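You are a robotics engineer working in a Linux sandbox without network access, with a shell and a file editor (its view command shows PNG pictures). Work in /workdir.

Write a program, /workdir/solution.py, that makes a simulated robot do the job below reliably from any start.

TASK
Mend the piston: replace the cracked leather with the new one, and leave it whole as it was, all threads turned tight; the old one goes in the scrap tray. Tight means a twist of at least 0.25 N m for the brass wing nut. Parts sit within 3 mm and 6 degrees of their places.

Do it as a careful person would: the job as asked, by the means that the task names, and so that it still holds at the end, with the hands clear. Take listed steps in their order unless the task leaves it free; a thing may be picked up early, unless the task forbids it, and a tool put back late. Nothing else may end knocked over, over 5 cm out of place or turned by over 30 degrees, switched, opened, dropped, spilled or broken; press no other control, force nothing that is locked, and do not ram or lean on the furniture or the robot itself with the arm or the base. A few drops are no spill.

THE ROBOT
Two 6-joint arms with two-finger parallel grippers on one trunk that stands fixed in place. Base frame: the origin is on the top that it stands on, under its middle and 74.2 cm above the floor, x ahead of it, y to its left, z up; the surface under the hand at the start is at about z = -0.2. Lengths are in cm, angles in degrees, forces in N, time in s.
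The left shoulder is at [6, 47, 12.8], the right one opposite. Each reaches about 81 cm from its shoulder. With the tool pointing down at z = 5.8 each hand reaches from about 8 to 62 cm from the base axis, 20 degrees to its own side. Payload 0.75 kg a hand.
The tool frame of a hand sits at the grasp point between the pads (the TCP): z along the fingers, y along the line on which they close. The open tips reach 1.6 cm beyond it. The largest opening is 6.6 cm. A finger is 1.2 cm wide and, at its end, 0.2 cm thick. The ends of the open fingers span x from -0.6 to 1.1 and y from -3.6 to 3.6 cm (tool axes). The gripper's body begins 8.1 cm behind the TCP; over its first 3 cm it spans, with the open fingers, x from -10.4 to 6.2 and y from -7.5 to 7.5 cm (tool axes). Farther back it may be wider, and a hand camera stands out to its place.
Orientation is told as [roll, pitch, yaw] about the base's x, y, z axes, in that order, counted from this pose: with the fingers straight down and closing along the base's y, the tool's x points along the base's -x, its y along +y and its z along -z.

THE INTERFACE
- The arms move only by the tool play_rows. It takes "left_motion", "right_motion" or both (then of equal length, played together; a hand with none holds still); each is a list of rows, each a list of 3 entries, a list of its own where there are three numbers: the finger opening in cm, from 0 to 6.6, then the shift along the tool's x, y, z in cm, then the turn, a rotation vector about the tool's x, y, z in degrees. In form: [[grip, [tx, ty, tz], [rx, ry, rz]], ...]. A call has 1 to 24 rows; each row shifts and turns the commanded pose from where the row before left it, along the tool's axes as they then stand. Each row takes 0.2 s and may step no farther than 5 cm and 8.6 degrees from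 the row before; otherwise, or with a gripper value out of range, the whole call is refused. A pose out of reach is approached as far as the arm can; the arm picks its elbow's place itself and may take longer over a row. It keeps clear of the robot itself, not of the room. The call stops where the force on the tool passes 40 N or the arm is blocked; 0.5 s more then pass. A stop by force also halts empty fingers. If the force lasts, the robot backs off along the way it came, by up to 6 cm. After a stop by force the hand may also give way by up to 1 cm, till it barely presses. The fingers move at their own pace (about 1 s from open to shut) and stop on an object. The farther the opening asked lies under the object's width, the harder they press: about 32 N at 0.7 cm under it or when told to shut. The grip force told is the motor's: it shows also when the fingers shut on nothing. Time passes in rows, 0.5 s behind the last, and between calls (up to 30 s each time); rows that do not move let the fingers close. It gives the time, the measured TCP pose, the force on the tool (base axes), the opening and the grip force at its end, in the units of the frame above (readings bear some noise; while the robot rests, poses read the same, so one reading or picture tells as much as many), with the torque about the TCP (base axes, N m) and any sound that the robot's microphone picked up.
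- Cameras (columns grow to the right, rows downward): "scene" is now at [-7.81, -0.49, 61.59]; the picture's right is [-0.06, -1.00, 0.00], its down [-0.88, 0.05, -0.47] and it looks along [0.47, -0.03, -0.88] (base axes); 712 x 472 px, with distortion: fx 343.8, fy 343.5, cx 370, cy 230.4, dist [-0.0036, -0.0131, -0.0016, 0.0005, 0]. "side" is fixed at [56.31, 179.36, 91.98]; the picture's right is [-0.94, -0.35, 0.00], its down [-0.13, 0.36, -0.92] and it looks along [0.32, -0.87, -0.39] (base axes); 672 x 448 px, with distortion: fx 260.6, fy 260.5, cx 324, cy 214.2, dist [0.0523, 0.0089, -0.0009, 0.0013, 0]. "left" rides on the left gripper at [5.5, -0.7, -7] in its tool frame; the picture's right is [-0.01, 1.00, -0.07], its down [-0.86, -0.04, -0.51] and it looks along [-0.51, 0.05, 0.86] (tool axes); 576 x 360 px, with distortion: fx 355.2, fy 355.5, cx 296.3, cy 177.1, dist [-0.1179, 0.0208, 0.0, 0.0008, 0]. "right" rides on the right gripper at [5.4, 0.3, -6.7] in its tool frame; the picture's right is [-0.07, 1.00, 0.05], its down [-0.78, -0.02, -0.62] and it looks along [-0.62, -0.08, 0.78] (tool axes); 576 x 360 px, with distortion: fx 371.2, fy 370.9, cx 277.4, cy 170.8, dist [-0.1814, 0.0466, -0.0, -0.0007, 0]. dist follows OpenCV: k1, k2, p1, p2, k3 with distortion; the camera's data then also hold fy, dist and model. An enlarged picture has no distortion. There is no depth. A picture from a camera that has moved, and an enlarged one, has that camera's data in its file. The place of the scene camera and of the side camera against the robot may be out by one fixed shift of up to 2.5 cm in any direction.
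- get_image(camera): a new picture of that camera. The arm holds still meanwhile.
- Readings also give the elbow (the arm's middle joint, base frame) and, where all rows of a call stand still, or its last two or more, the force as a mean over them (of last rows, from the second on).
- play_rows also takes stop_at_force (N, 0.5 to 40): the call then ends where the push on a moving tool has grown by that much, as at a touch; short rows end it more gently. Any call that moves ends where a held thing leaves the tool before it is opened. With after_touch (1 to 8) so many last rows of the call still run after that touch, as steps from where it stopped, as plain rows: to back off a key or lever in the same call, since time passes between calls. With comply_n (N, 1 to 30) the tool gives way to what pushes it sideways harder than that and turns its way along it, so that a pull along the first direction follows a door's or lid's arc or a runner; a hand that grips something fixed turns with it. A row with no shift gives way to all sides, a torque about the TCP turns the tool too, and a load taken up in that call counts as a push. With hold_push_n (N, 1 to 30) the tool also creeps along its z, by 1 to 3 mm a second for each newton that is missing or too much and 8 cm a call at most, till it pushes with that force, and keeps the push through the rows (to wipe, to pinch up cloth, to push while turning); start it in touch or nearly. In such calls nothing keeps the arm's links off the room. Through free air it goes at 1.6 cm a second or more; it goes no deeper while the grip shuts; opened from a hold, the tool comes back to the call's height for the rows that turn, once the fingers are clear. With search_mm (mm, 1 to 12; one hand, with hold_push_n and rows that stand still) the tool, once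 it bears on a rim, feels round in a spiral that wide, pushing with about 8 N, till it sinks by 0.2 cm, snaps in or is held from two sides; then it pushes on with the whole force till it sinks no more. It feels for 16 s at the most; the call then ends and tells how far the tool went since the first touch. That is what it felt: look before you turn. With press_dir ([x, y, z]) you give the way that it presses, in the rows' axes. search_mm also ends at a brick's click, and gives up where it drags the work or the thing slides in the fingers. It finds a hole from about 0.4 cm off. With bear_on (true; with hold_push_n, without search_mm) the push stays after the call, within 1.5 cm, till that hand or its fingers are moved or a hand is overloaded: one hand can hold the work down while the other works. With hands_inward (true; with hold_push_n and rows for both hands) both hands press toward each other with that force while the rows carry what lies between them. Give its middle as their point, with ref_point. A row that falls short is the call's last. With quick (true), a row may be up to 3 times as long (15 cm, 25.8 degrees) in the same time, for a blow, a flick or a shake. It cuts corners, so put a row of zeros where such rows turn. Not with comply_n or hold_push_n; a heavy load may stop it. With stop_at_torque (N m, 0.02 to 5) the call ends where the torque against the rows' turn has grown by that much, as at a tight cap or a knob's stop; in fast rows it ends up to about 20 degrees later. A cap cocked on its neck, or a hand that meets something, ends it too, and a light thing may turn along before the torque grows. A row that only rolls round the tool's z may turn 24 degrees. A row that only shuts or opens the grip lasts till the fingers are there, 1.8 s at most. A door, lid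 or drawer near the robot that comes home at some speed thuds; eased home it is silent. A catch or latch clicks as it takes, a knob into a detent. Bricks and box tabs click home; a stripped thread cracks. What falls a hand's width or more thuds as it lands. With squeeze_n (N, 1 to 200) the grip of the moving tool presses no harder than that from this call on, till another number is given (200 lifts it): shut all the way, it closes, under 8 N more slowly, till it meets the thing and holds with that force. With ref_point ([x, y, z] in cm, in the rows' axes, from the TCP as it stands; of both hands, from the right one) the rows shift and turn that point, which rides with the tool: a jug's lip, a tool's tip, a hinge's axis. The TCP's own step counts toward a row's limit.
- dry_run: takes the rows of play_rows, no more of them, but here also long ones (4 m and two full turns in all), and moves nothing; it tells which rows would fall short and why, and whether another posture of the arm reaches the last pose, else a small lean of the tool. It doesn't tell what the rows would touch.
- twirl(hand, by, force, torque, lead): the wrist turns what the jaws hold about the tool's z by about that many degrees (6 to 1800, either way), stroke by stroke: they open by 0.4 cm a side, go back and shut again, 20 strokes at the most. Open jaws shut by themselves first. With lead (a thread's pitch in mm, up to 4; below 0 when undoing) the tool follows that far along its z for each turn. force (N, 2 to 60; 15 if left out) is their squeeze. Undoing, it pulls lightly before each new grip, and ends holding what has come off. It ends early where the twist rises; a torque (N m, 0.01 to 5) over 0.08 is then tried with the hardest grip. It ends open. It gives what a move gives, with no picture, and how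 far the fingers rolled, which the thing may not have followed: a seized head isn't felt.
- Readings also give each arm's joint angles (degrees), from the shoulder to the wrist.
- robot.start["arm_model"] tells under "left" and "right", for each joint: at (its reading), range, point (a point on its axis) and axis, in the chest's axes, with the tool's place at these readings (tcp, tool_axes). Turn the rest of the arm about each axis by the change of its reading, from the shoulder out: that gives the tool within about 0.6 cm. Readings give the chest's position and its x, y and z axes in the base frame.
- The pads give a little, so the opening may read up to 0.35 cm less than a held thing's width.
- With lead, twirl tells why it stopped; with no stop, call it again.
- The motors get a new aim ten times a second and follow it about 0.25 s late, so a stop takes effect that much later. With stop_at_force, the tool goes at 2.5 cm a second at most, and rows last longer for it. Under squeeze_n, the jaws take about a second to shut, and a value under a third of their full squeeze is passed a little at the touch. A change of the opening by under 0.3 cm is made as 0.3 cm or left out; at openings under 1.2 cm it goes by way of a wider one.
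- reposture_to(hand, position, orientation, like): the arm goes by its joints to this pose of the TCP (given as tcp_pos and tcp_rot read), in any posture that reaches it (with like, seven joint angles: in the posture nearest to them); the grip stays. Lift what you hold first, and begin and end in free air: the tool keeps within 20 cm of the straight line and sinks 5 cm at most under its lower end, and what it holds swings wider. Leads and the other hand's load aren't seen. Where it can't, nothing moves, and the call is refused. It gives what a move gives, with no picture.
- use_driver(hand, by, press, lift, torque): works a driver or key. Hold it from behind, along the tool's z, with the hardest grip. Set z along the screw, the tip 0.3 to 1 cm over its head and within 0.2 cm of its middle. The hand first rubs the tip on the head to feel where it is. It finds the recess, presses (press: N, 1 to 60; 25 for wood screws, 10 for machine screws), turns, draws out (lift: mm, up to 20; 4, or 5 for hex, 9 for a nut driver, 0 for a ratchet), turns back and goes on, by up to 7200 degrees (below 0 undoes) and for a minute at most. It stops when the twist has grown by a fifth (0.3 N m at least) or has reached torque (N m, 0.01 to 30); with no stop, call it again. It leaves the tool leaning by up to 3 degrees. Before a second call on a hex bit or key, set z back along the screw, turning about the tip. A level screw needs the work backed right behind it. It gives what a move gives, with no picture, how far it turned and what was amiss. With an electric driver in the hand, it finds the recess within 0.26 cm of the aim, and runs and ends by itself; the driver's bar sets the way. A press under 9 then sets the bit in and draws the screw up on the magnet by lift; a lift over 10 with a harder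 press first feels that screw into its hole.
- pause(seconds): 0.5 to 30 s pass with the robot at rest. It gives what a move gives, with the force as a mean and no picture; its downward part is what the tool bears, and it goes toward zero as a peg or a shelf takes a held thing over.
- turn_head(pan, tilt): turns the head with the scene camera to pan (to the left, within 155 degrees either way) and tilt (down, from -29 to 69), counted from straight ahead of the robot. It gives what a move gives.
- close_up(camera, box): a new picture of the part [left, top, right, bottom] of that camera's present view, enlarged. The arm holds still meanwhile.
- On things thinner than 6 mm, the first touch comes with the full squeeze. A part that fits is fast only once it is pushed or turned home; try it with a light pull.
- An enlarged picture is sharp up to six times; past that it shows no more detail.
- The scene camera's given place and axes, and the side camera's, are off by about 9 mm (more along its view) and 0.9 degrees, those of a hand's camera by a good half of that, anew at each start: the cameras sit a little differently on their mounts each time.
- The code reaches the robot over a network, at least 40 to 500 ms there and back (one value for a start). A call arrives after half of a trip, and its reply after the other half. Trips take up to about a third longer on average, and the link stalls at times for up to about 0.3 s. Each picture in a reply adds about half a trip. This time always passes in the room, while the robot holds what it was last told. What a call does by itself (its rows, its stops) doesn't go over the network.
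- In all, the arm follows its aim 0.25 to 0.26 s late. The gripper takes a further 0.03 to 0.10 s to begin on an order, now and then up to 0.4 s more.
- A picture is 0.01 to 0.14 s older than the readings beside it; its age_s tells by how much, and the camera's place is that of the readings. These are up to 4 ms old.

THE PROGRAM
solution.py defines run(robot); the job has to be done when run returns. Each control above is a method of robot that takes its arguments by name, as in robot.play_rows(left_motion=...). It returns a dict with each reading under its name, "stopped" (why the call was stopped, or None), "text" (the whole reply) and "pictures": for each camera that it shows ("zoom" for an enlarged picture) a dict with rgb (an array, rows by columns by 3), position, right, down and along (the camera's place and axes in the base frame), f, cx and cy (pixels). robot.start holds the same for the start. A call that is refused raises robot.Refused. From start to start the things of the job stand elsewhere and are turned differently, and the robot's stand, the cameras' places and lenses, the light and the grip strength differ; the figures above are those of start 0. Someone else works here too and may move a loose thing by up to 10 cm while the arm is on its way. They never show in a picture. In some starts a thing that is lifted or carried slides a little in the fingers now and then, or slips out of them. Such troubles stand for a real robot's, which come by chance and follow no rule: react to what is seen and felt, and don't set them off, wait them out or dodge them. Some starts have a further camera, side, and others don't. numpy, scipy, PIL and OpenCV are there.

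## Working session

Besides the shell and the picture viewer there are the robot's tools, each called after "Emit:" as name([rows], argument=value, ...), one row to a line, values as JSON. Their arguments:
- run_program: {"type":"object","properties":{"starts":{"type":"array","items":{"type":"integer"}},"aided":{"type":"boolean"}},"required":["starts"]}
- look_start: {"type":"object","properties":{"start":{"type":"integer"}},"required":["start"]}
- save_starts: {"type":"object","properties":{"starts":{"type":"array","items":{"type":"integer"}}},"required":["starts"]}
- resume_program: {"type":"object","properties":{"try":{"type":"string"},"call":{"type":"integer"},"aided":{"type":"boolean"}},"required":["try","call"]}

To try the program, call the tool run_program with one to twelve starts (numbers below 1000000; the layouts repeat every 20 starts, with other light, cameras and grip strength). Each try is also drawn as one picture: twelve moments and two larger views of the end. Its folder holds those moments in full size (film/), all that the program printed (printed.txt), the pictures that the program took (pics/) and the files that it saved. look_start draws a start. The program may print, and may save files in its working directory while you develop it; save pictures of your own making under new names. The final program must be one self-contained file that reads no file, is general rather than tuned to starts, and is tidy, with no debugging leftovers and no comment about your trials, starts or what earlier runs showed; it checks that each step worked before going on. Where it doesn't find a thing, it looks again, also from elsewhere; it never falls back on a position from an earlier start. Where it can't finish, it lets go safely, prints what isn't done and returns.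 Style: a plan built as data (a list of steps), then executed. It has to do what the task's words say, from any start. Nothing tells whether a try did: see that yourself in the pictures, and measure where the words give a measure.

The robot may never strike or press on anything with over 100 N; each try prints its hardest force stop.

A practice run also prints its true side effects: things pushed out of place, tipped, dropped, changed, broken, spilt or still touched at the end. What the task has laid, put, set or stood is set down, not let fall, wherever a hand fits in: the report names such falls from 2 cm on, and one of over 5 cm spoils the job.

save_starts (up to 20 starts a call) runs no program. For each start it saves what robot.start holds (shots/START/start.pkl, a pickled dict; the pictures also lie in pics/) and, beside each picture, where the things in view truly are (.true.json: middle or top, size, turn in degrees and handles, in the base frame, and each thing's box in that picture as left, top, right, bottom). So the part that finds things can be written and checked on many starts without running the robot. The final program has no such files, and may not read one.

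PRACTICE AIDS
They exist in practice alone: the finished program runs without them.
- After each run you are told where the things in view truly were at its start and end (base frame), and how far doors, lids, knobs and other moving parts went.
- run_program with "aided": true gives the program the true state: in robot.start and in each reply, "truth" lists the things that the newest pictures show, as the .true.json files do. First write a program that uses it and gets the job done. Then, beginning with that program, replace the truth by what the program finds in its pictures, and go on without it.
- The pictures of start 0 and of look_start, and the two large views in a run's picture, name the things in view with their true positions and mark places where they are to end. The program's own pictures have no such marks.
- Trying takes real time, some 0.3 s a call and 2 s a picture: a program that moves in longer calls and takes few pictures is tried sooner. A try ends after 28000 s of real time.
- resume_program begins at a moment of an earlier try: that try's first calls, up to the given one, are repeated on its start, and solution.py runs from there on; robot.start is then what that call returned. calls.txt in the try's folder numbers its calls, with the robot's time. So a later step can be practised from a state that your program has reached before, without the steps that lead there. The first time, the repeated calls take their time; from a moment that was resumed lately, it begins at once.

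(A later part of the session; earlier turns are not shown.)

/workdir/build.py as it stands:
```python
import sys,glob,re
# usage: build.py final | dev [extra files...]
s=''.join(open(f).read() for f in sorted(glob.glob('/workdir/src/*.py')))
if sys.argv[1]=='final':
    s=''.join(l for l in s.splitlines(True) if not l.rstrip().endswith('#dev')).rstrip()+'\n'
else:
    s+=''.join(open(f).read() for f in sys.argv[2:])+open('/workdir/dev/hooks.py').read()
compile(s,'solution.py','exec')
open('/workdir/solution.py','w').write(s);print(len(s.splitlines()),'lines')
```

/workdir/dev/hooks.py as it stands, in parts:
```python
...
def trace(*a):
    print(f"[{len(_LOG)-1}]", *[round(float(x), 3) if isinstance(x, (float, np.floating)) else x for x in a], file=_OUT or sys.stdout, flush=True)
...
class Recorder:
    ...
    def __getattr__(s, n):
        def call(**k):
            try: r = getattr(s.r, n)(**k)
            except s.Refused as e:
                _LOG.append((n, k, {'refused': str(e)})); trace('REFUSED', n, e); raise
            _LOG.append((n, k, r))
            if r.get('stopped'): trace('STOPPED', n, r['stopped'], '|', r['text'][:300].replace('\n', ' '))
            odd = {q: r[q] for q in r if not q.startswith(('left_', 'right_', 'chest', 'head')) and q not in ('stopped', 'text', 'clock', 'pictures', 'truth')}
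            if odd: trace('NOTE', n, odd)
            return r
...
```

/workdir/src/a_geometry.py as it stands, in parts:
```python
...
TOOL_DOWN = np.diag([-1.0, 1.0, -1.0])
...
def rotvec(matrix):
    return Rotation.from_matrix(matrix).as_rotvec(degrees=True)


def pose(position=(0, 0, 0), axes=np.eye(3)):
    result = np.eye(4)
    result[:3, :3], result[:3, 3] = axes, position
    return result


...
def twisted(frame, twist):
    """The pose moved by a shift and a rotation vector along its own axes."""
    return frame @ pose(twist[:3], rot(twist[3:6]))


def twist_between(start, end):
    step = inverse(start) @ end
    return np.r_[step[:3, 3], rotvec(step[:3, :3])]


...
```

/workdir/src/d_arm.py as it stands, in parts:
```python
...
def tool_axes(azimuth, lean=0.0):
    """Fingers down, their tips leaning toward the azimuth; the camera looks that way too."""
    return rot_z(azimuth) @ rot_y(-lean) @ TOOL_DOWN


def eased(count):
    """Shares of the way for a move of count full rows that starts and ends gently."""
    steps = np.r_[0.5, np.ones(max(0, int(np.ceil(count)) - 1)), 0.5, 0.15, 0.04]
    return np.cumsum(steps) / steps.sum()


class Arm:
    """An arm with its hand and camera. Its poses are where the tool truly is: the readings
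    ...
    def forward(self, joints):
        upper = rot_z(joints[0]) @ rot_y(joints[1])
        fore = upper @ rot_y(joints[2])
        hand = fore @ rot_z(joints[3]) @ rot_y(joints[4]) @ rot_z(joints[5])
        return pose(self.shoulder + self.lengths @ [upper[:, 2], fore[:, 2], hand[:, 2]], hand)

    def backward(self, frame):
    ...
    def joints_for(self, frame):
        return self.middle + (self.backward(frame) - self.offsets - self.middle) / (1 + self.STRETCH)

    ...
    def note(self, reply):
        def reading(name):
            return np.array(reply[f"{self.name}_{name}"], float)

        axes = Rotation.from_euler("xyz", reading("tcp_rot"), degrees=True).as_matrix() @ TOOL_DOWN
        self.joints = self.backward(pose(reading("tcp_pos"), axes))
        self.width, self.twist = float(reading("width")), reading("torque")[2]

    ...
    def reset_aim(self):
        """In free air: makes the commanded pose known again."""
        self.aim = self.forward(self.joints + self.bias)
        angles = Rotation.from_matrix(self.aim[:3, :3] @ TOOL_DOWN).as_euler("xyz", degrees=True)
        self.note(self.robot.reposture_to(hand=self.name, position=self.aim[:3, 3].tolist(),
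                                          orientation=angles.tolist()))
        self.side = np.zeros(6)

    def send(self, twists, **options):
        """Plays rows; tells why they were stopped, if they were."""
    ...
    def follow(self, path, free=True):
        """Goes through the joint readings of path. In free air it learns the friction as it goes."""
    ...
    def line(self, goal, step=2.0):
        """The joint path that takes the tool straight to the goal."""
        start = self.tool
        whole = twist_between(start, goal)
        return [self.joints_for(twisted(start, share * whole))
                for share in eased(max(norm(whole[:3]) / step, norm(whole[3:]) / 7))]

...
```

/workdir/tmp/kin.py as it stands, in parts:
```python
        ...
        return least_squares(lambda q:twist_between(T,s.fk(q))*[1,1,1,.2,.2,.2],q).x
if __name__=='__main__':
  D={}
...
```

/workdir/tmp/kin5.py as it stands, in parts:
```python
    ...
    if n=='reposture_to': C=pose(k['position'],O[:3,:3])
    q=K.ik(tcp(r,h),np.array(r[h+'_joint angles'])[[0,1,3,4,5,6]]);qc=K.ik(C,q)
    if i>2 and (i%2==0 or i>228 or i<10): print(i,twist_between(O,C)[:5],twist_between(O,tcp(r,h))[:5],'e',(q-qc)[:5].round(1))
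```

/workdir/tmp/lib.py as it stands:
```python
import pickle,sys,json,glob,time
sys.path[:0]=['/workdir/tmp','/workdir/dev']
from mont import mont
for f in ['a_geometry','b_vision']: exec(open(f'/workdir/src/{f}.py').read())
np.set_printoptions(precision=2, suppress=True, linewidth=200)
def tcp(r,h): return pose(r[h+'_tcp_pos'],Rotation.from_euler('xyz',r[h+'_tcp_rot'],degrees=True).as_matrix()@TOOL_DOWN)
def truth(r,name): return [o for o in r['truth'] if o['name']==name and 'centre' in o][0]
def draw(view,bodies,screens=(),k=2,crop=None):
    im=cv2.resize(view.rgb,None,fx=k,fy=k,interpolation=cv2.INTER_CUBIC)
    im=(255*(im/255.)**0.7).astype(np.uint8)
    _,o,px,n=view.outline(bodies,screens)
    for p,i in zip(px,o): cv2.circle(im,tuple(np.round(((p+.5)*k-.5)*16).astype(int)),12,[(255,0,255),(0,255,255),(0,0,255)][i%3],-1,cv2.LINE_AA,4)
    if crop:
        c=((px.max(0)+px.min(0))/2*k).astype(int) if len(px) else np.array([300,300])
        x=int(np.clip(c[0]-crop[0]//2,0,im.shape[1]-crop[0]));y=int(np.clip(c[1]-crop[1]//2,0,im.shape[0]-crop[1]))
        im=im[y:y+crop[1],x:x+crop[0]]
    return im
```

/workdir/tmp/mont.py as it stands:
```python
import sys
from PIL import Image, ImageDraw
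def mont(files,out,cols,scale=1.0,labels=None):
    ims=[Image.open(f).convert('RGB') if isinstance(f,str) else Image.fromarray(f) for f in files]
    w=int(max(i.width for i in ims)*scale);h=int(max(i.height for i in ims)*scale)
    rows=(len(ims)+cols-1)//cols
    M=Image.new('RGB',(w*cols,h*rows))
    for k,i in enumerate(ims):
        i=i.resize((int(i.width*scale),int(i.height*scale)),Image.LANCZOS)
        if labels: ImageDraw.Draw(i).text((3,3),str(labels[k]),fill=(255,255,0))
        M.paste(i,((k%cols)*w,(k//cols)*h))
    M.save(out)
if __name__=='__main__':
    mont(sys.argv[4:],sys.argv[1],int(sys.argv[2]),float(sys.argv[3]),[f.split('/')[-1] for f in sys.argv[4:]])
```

View /workdir/tmp/a.jpg

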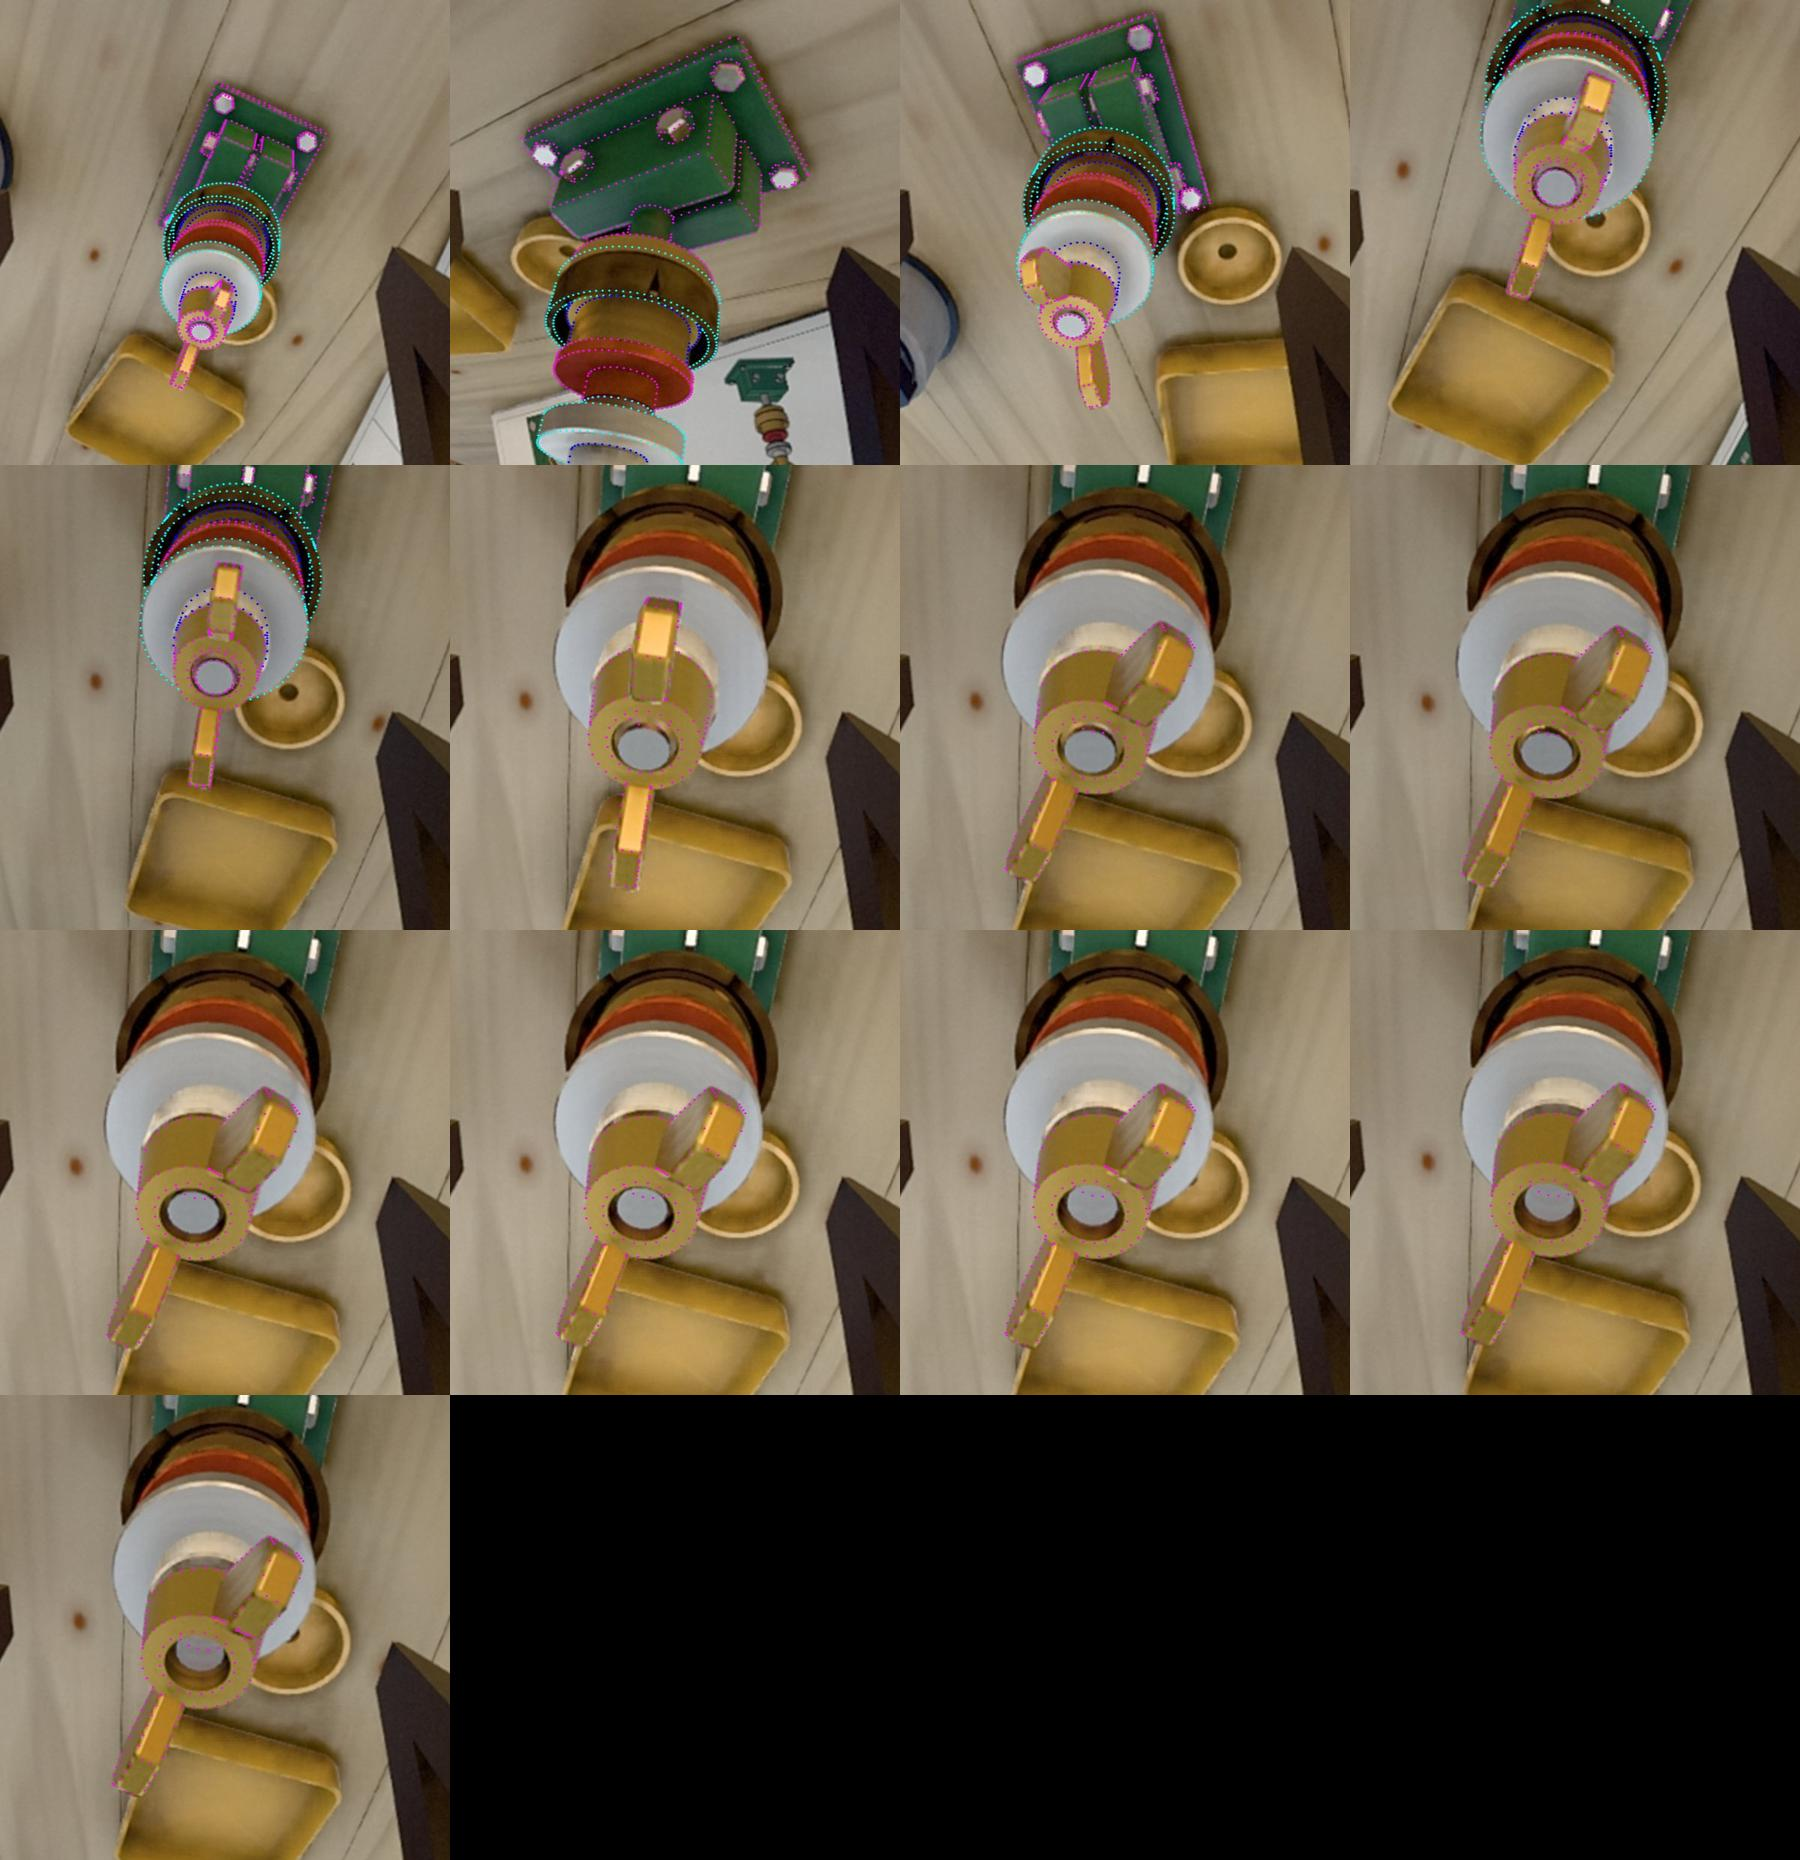

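```bash
cd /workdir && sed -i "s/if not q.startswith(('left_', 'right_', 'chest', 'head'))/if not q.startswith(('left_', 'right_', 'chest', 'head', 'taken', 'left joints', 'right joints', 'stopped'))/; s/, '|', r\['text'\]\[:300\].replace('\\\\n', ' '))/)/" dev/hooks.py && grep -v -e settle -e NOTE runs/006_start13/out.txt | sed -n '8,26p;48,70p' | cut -c1-130; grep settle runs/006_start13/out.txt | sed -n '8,22p' | cut -c1-175
```

```text
[24] ready tip [-0.14 -0.03 14.51] w 6.6 0.0 F [1.9, -5.5, -0.6] T [-0.13, -0.06, -0.01] spin 14.242 clock 35.9
[25] nut 0.511 [-0.03  0.03 14.04] -0.934 {'name': 'brass wing nut', 'centre': [18.8, 8.3, 15.3], 'size': [5.2, 2.1, 2.6], 'yaw': 
[26] gripped tip [-0.18  0.02 14.56] w 2.05 23.4 F [2.5, -4.6, 0.6] T [-0.1, -0.07, 0.0] spin 14.063 clock 38.9
[27] turned tip [-0.11 -0.22 14.59] w 1.91 19.6 F [2.3, -11.3, 1.9] T [0.16, -0.13, -0.04] spin -45.163 clock 41.6
[28] turned tip [ 0.14 -0.23 14.59] w 1.91 18.5 F [1.5, -8.2, 1.1] T [0.26, 0.11, -0.08] spin -105.234 clock 44.4
[29] turned tip [ 0.31  0.01 14.62] w 1.91 19.5 F [2.2, -6.1, -0.3] T [-0.23, -0.16, -0.03] spin -165.453 clock 47.0
[30] pulled tip [ 0.25  0.01 14.8 ] w 1.91 20.1 F [2.0, -3.7, -20.0] T [-0.18, -0.12, 0.0] spin -165.478 clock 48.8
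[32] opened tip [ 0.28 -0.07 14.82] w 6.6 0.0 F [1.7, -2.0, 1.9] T [0.01, 0.05, 0.01] spin -165.415 clock 51.5
[35] ready tip [-0.22  0.02 14.56] w 6.6 0.1 F [1.1, -6.9, 0.4] T [0.09, -0.03, -0.01] spin 14.548 clock 59.7
[36] nut 0.51 [-0.05  0.02 14.17] -23.024 {'name': 'brass wing nut', 'centre': [18.8, 8.3, 15.4], 'size': [5.2, 2.1, 2.6], 'yaw': 
[37] gripped tip [-0.25  0.02 14.6 ] w 1.91 22.8 F [0.6, -4.6, -0.9] T [0.01, -0.21, 0.04] spin 14.635 clock 62.6
[38] turned tip [-0.1  -0.21 14.61] w 1.91 22.8 F [1.4, -10.6, 2.0] T [0.26, 0.09, -0.01] spin -45.231 clock 65.4
[39] turned tip [ 0.16 -0.21 14.64] w 1.91 22.6 F [1.7, -6.9, 0.3] T [-0.01, -0.14, -0.03] spin -105.06 clock 68.0
[40] turned tip [ 0.32  0.02 14.65] w 1.91 23.4 F [3.9, -11.3, 0.9] T [-0.05, 0.22, -0.08] spin -165.56 clock 70.7
[41] pulled tip [ 0.26  0.   14.98] w 1.91 22.9 F [1.7, -2.4, -19.8] T [-0.2, -0.05, -0.01] spin -165.706 clock 72.5
[43] opened tip [ 0.23  0.01 14.9 ] w 6.58 0.1 F [2.3, -3.1, 2.1] T [0.07, 0.05, 0.02] spin -165.713 clock 75.1
[53] ready tip [-0.25 -0.1  14.59] w 6.58 0.1 F [0.0, -0.2, 1.5] T [0.01, -0.03, 0.01] spin 14.485 clock 89.4
[54] nut 0.49 [-0.06  0.01 14.26] -22.932 {'name': 'brass wing nut', 'centre': [18.8, 8.3, 15.4], 'size': [5.2, 2.1, 2.6], 'yaw': 
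[55] gripped tip [-0.28  0.02 14.55] w 1.91 23.1 F [2.0, -0.8, 2.5] T [-0.07, -0.19, -0.03] spin 14.795 clock 92.4
[93] ready tip [-0.17  0.01 14.82] w 6.6 0.0 F [-1.5, 5.8, -1.1] T [0.12, -0.02, -0.02] spin 14.255 clock 167.2
[94] nut 0.497 [-0.04  0.02 14.47] -22.903 {'name': 'brass wing nut', 'centre': [18.8, 8.3, 15.7], 'size': [5.2, 2.1, 2.6], 'yaw':
[95] gripped tip [ 0.09  0.02 14.82] w 1.91 22.6 F [-1.2, 3.4, -0.7] T [0.05, -0.13, -0.04] spin 14.646 clock 170.1
[96] turned tip [ 0.05  0.05 14.85] w 1.91 21.9 F [4.8, -12.1, 1.7] T [0.23, -0.08, -0.06] spin -45.094 clock 172.8
[97] turned tip [ 0.03  0.04 14.88] w 1.91 22.8 F [3.0, -4.9, 0.8] T [0.08, -0.12, -0.06] spin -104.854 clock 175.6
[98] turned tip [ 0.    0.02 14.89] w 1.91 22.5 F [0.8, -2.2, 0.5] T [0.08, 0.07, -0.04] spin -165.349 clock 178.2
[99] pulled tip [-0.09  0.03 15.14] w 1.91 22.2 F [0.3, -2.8, -16.1] T [0.02, 0.04, 0.0] spin -165.332 clock 180.0
[101] opened tip [-0.08  0.04 15.14] w 6.55 0.0 F [0.1, -2.2, 0.6] T [0.02, 0.02, 0.01] spin -165.254 clock 182.6
[111] ready tip [-0.16 -0.09 14.95] w 6.55 0.1 F [1.8, -3.0, 0.9] T [-0.12, -0.03, 0.0] spin 13.889 clock 196.6
[112] nut 0.484 [-0.05  0.02 14.57] -23.014 {'name': 'brass wing nut', 'centre': [18.8, 8.3, 15.8], 'size': [5.2, 2.1, 2.6], 'yaw'
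[113] gripped tip [-0.33  0.   14.88] w 1.91 23.0 F [1.7, -0.8, 0.0] T [-0.08, -0.12, -0.07] spin 13.957 clock 199.3
[114] turned tip [-0.16 -0.31 14.9 ] w 1.91 23.6 F [-0.3, -8.3, 0.4] T [0.08, -0.02, -0.05] spin -45.146 clock 201.9
[115] turned tip [ 0.19 -0.31 14.93] w 1.91 23.1 F [3.1, -10.4, -1.1] T [-0.06, 0.01, -0.04] spin -104.93 clock 204.5
[116] turned tip [ 0.4   0.01 14.96] w 1.91 23.1 F [4.3, -10.7, -1.3] T [-0.23, 0.02, -0.08] spin -165.017 clock 207.1
[117] pulled tip [ 0.28  0.02 15.25] w 1.91 23.0 F [1.6, -1.7, -19.3] T [-0.2, -0.08, -0.04] spin -165.021 clock 208.9
[119] opened tip [ 0.28  0.02 15.25] w 6.6 0.1 F [1.6, -4.2, 1.8] T [0.03, 0.04, 0.01] spin -165.021 clock 211.6
[129] ready tip [-0.08 -0.07 15.26] w 6.6 0.2 F [-0.2, 0.3, -3.1] T [0.07, 0.0, 0.02] spin 14.319 clock 225.9
[130] nut 0.491 [-0.06  0.   14.66] -23.563 {'name': 'brass wing nut', 'centre': [18.8, 8.3, 15.8], 'size': [5.2, 2.1, 2.6], 'yaw'
[131] gripped tip [ 0.06  0.04 15.56] w 1.91 23.0 F [1.4, -0.2, 1.6] T [0.01, 0.0, 0.0] spin 14.311 clock 228.6
[132] turned tip [ 0.04  0.01 15.53] w 1.91 23.5 F [4.4, -9.7, 4.9] T [-0.13, -0.12, -0.05] spin -45.181 clock 231.2
[133] turned tip [ 0.04  0.01 15.56] w 1.91 23.7 F [2.4, -2.2, 4.4] T [-0.12, 0.03, -0.09] spin -105.236 clock 234.0
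[134] turned tip [ 0.05  0.02 15.58] w 1.91 23.8 F [1.5, -0.1, 2.9] T [-0.12, -0.05, -0.07] spin -165.41 clock 236.8
[135] STOPPED play_rows stopped in row 5 (left hand): the held thing left the tool; the commanded pose is now the measured one | c
[35]    settle [0.01 0.02 0.07] [ 0.19 -0.09 -0.   -0.31  0.05  0.18] [ 1. -1.  1. -1. -1.  1.] [-0.11 -1.24 -0.33  0.08 -0.11 -0.05] [0.11 1.12 0.51 0.12 0.17 0.26]
[46]    settle [-0.04  0.21  0.02] [ 0.05 -0.28  0.35 -0.04  0.11  0.3 ] [ 1. -1.  1. -1.  1.  1.] [ 0.08 -1.08 -0.59 -0.08 -0.04  0.19] [0.11 1.12 0.51 0.12 0.17 0.26]
[47]    settle [ 0.06 -0.01  0.02] [ 0.08 -0.03  0.01 -0.01 -0.1   0.12] [-1.  1. -1.  1. -1. -1.] [ 0.04 -1.07 -0.6  -0.08  0.06  0.12] [0.15 1.14 0.52 0.13 0.17 0.32]
[48]    settle [ 0.12 -0.07 -0.05] [ 0.05  0.23 -0.23  0.14  0.04  0.17] [-1.  1. -1.  1.  1. -1.] [-0.01 -1.3  -0.36 -0.21  0.02 -0.05] [0.15 1.14 0.52 0.13 0.17 0.32]
[49]    settle [-0.08  0.    0.11] [ 0.01 -0.13 -0.03 -0.21  0.1  -0.11] [-1. -1.  1. -1. -1. -1.] [-0.02 -1.23 -0.35 -0.01 -0.03  0.06] [0.15 1.07 0.54 0.12 0.22 0.32]
[50]    settle [0.   0.08 0.06] [-0.01 -0.26  0.25  0.09 -0.14  0.01] [-1.  1.  1.  1. -1.  1.] [-0.02 -1.11 -0.6  -0.1   0.11  0.05] [0.15 1.2  0.54 0.12 0.22 0.31]
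[51]    settle [-0.06 -0.07  0.03] [-0.04  0.23 -0.37 -0.13  0.36  0.14] [-0.5   1.   -1.   -1.    1.    0.18] [ 0.03 -1.33 -0.41  0.03 -0.21 -0.09] [0.15 1.2  0.35 0.12 0.17 
[52]    settle [ 0.18 -0.02  0.26] [ 0.12 -0.28 -0.12  0.22 -0.07 -0.38] [ 1. -1.  1.  1. -1. -1.] [-0.09 -1.2  -0.35 -0.18 -0.14  0.29] [0.15 1.06 0.41 0.12 0.17 0.31]
[64]    settle [ 0.06 -0.15  0.14] [ 0.03 -0.13 -0.09 -0.02 -0.31  0.16] [-1.   -1.   -0.41  1.   -1.   -1.  ] [-0.12 -1.09 -0.61 -0.14  0.15  0.02] [0.11 1.17 0.41 0.12 0.3  
[65]    settle [-0.02 -0.01 -0.05] [-0.    0.1  -0.03 -0.06  0.04 -0.14] [-1.  1.  1.  1.  1. -1.] [-0.12 -1.14 -0.58 -0.08  0.13  0.16] [0.11 1.13 0.41 0.12 0.28 0.34]
[76]    settle [ 0.07 -0.1  -0.03] [-0.02 -0.03  0.09  0.14 -0.42 -0.21] [-1.   -0.75 -1.    1.   -1.   -1.  ] [-0.1  -1.13 -0.82 -0.02  0.39  0.06] [0.11 1.13 0.41 0.12 0.28 
[77]    settle [0.04 0.02 0.02] [ 0.04  0.04 -0.08  0.04  0.12 -0.11] [ 0.4  1.  -1.  -1.   1.   1. ] [-0.15 -1.17 -0.74 -0.04  0.32  0.12] [0.11 1.13 0.41 0.14 0.22 0.28]
[78]    settle [0.   0.03 0.06] [-0.01 -0.25  0.22  0.06 -0.22  0.02] [-1. -1.  1. -1. -1.  1.] [-0.14 -1.04 -0.9  -0.1   0.5   0.1 ] [0.11 1.   0.35 0.14 0.17 0.28]
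[89]    settle [ 0.06 -0.08  0.08] [ 0.01  0.06 -0.25  0.08  0.04 -0.05] [-1.    0.73  1.    1.   -1.   -1.  ] [-0.19 -1.1  -0.49 -0.03  0.06  0.07] [0.11 1.   0.35 0.12 0.17 
[90]    settle [ 0.   -0.12  0.02] [ 0.02  0.06 -0.12 -0.14 -0.15  0.3 ] [-1. -1.  1. -1. -1.  1.] [-0.21 -1.17 -0.36  0.12  0.21 -0.12] [0.11 1.   0.35 0.12 0.17 0.15]
```

```bash
cd /workdir && sed -i "s/for f in \['a_geometry','b_vision'\]: exec(open(f'\/workdir\/src\/{f}.py').read())/for f in sorted(glob.glob('\/workdir\/src\/*.py')): exec(compile(open(f).read(),f,'exec'))\ntrace=snap=lambda *a,**k:None/" tmp/lib.py && python -c "import matplotlib; print(matplotlib.__version__)"; cat > tmp/servo.py <<'E'
from lib import *
class R: pass
def series(run,h):
    L=pickle.load(open(f'/workdir/runs/{run}/log.pkl','rb'));r=R();r.start=L[0][2];a=Arm(r,h);C=tcp(r.start,h);out=[]
    for i,(n,k,rep) in enumerate(L):
        rows=[]
        if n=='reposture_to' and k['hand']==h: C=pose(k['position'],Rotation.from_euler('xyz',k['orientation'],degrees=True).as_matrix()@TOOL_DOWN)
        elif n=='play_rows' and h+'_motion' in k:
            for g,t,w in k[h+'_motion']: C=twisted(C,np.r_[t,w]);rows.append(a.backward(C))
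        else: continue
        a.note(rep);q=a.joints;T=a.forward(q);J=[]
        for e in np.eye(6):
            U=a.forward(q+e*.01);J.append(np.r_[(U[:3,3]-T[:3,3])/100,np.radians(rotvec(U[:3,:3]@T[:3,:3].T))]/np.radians(.01))
        out.append((i,a.backward(C),q,np.array(J)@np.r_[rep[h+'_force'],rep[h+'_torque']],np.array(rep[h+'_joint angles'])[[0,1,3,4,5,6]],rows))
        if rep['stopped']: C=T
    return a,out
def plot(curves,w=900,hh=260):
    im=np.full((hh,w,3),255,np.uint8);al=np.concatenate(curves);lo,hi=al.min()-1e-3,al.max()+1e-3
    Y=lambda v:(hh-10-(v-lo)/(hi-lo)*(hh-20))
    st=.1 if hi-lo<1.5 else .5 if hi-lo<8 else 5
    for g in np.arange(np.ceil(lo/st),hi/st)*st:
        cv2.line(im,(0,int(Y(g))),(w,int(Y(g))),(225,225,225));cv2.putText(im,'%.1f'%g,(0,int(Y(g))),0,.35,(0,0,0))
    for c,col in zip(curves,[(0,0,255),(255,0,0),(0,160,0)]):
        p=np.c_[np.linspace(30,w-5,len(c)),Y(c)].astype(np.int32);cv2.polylines(im,[p],False,col,1,cv2.LINE_AA)
        for x in p: cv2.circle(im,tuple(x),2,col,-1)
    return im
if __name__=='__main__':
    a,o=series('004_start9','left');o=o[2:-25]
    qc=np.array([x[1] for x in o]);q=np.array([x[2] for x in o]);t=np.array([x[3] for x in o]);ims=[]
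    for j in range(6): ims+=[plot([qc[:,j]-qc[:,j].mean(),q[:,j]-q[:,j].mean()]),plot([(qc-q)[:,j]-(qc-q)[:,j].mean(),(t[:,j]-t[:,j].mean())/t[:,j].std()*(qc-q)[:,j].std()])];print(t[:,j].std()/(qc-q)[:,j].std())
    mont(ims,'tmp/a.jpg',2)
E
python tmp/servo.py
```

```text
2.0255578388166633
0.9787829335095717
3.149608695098439
1.1907925508396249
3.9229932791610147
0.14779145645701464Traceback (most recent call last):
  File "<string>", line 1, in <module>
    import matplotlib; print(matplotlib.__version__)
    ^^^^^^^^^^^^^^^^^
ModuleNotFoundError: No module named 'matplotlib'
```

View /workdir/tmp/a.jpg

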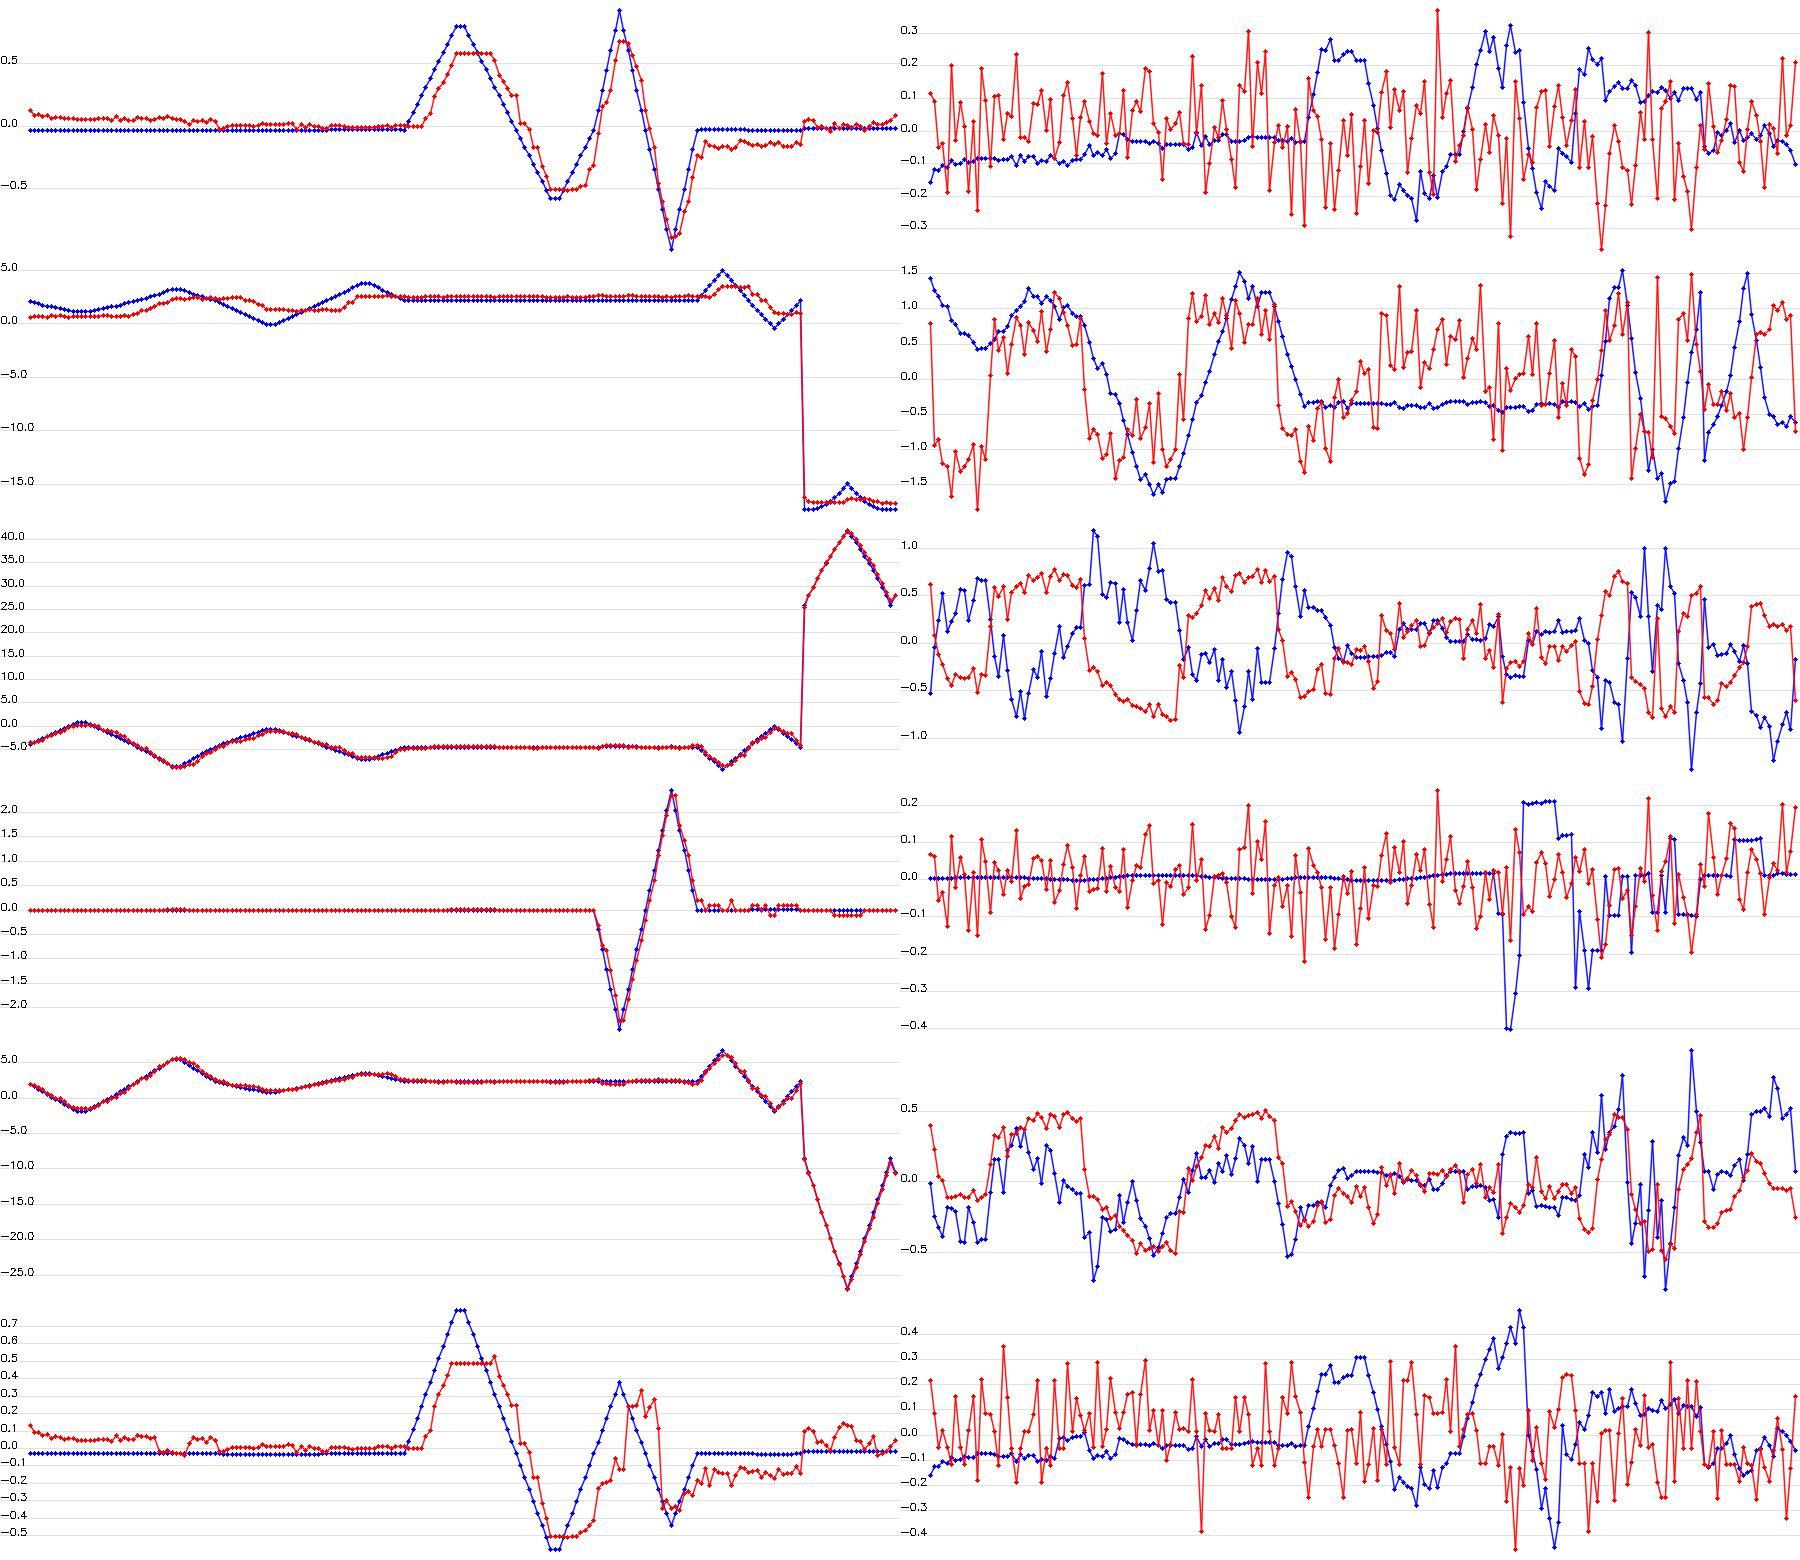

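```bash
cd /workdir && cat > dev/e5.py <<'E'
def sweep(a, b, step=4.0):
    return [a + s * (b - a) for s in eased((abs(b - a) * [1, 1, 1, .6, .6, .5]).max() / step)]
def run(robot):
    arms = [Arm(robot, h) for h in ('left', 'right')]
    def go(a, T): a.follow(sweep(a.joints, a.joints_for(T)))
    for a in arms:
        a.reset_aim(); go(a, pose([20, 30 * np.sign(a.shoulder[1]), 28], tool_axes(-50 * np.sign(a.shoulder[1]), 15)))
    a = arms[0]; go(a, pose([20, 3, 21], tool_axes(-70)))
    q0 = a.joints + [0, -.5, -.3, 0, 0, 0]
    def cmd(qs):
        tw = []
        for q in qs:
            g = a.forward(q0 + q); tw.append(twist_between(a.aim, g)); a.aim = g
        a.send(tw)
    Z = np.zeros(6); H = a.PLAY
    cmd([Z]); trace('A')
    for j in range(6):
        for x in [.5, 1, 1.25, 1.5, 1.75, 2, 2, 1, .5, 0, -.25, -.5, -.75, -1, -1.5, -2, 2, -2, 1.5, -1.5, 1, -1, 1, -1, .7, -.7, 0]:
            cmd([np.eye(6)[j] * H[j] * x])
    trace('B'); rng = np.random.default_rng(0)
    for k in range(14):
        c = rng.normal(size=6) * .3
        cmd([c + H * x * (-1) ** i for i, x in enumerate(np.linspace(1.7, .4, 14))] + [c, c])
    trace('C')
    for k in range(8):
        cmd([H * 3 * (-1) ** k]); cmd([H * 3 * (-1) ** k])
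    trace('D')
    for k in range(8):
        cmd([H * 3 * (-1) ** k * x for x in np.linspace(-1, 1, 12)]); cmd([H * 3 * (-1) ** k])
E
python build.py dev dev/e5.py
```

```text
744 lines
```

Emit:
run_program(starts=[13], aided=true)

```text
start 13: the program ran to its end; ended at 202 s after 185 calls; force stops 0; side effects: none; picture: runs/007_start13/film.png
truly, at the start (base frame, cm): new leather middle [23.3, 0.2, 0.5], turned -141.0 degrees; brass follower middle [18.8, 8.3, 8.9], turned -85.0 degrees; red rubber valve middle [18.8, 8.3, 10.8], turned -85.0 degrees; steel valve guard middle [18.8, 8.3, 12.2], turned -85.0 degrees; white spacer middle [18.8, 8.3, 13.5], turned -85.0 degrees; brass wing nut middle [18.8, 8.3, 15.3], turned -85.0 degrees; cracked leather middle [18.8, 8.3, 8.1], turned -85.0 degrees; scrap tray top [22.8, -12.8, 0.1], turned -95.0 degrees; scrap tray middle [22.8, -12.8, 1.1], turned -95.0 degrees; piston leaflet middle [47.0, -0.1, 13.5], turned -72.0 degrees
truly, at the end (base frame, cm): new leather middle [23.3, 0.2, 0.5], turned -141.0 degrees; brass follower middle [18.8, 8.3, 8.9], turned -85.0 degrees; red rubber valve middle [18.8, 8.3, 10.8], turned -85.0 degrees; steel valve guard middle [18.8, 8.3, 12.2], turned -85.0 degrees; white spacer middle [18.8, 8.3, 13.5], turned -85.0 degrees; brass wing nut middle [18.8, 8.3, 15.3], turned -85.0 degrees; cracked leather middle [18.8, 8.3, 8.1], turned -85.0 degrees; scrap tray top [22.8, -12.8, 0.1], turned -95.0 degrees; scrap tray middle [22.8, -12.8, 1.1], turned -95.0 degrees; piston leaflet middle [47.0, -0.1, 13.5], turned -72.0 degrees
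Traceback (most recent call last):
  File "solution.py", line 740, in run
    try: _run(Recorder(robot))
         ~~~~^^^^^^^^^^^^^^^^^
  File "solution.py", line 694, in run
    cmd([H * 3 * (-1) ** k]); cmd([H * 3 * (-1) ** k])
    ~~~^^^^^^^^^^^^^^^^^^^^^
  File "solution.py", line 682, in cmd
    a.send(tw)
    ~~~~~~^^^^
  File "solution.py", line 621, in send
    reply = self.robot.play_rows(**{f"{self.name}_motion": rows[begin:begin + 24]}, **options)
  File "solution.py", line 720, in call
    try: r = getattr(s.r, n)(**k)
             ~~~~~~~~~~~~~~~^^^^^
Refused: row 1 steps farther than a row can; nothing moved
```

```bash
cd /workdir && R=$(ls runs | tail -1) && cat runs/$R/out.txt && cat > tmp/servo2.py <<E
from servo import *
a,o=series('$R','left');o=o[3:]
qc=np.array([x[1] for x in o]);q=np.array([x[2] for x in o]);ims=[]
for j in range(6): ims+=[plot([qc[:,j]-qc[0,j],q[:,j]-qc[0,j]],1900,300)]
mont(ims,'tmp/a.jpg',1)
E
python tmp/servo2.py
```

```text
[6] A
[168] B
[182] C
[185] REFUSED play_rows row 1 steps farther than a row can; nothing moved
[185] Traceback (most recent call last):
  File "solution.py", line 740, in run
    try: _run(Recorder(robot))
         ~~~~^^^^^^^^^^^^^^^^^
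  File "solution.py", line 694, in run
    cmd([H * 3 * (-1) ** k]); cmd([H * 3 * (-1) ** k])
    ~~~^^^^^^^^^^^^^^^^^^^^^
  File "solution.py", line 682, in cmd
    a.send(tw)
    ~~~~~~^^^^
  File "solution.py", line 621, in send
    reply = self.robot.play_rows(**{f"{self.name}_motion": rows[begin:begin + 24]}, **options)
  File "solution.py", line 720, in call
    try: r = getattr(s.r, n)(**k)
             ~~~~~~~~~~~~~~~^^^^^
           ~~~~~~~~~~~~^^
Refused: row 1 steps farther than a row can; nothing moved

[185] END calls 186 pics 4 clock 201.5 cpu 0.469Traceback (most recent call last):
  File "/workdir/tmp/servo2.py", line 2, in <module>
    a,o=series('007_start13','left');o=o[3:]
        ~~~~~~^^^^^^^^^^^^^^^^^^^^^^
  File "/workdir/tmp/servo.py", line 11, in series
    a.note(rep);q=a.joints;T=a.forward(q);J=[]
    ~~~~~~^^^^^
  File "/workdir/src/d_arm.py", line 80, in note
    axes = Rotation.from_euler("xyz", reading("tcp_rot"), degrees=True).as_matrix() @ TOOL_DOWN
                                      ~~~~~~~^^^^^^^^^^^
  File "/workdir/src/d_arm.py", line 78, in reading
    return np.array(reply[f"{self.name}_{name}"], float)
                    ~~~~~^^^^^^^^^^^^^^^^^^^^^^^
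KeyError: 'left_tcp_rot'
```

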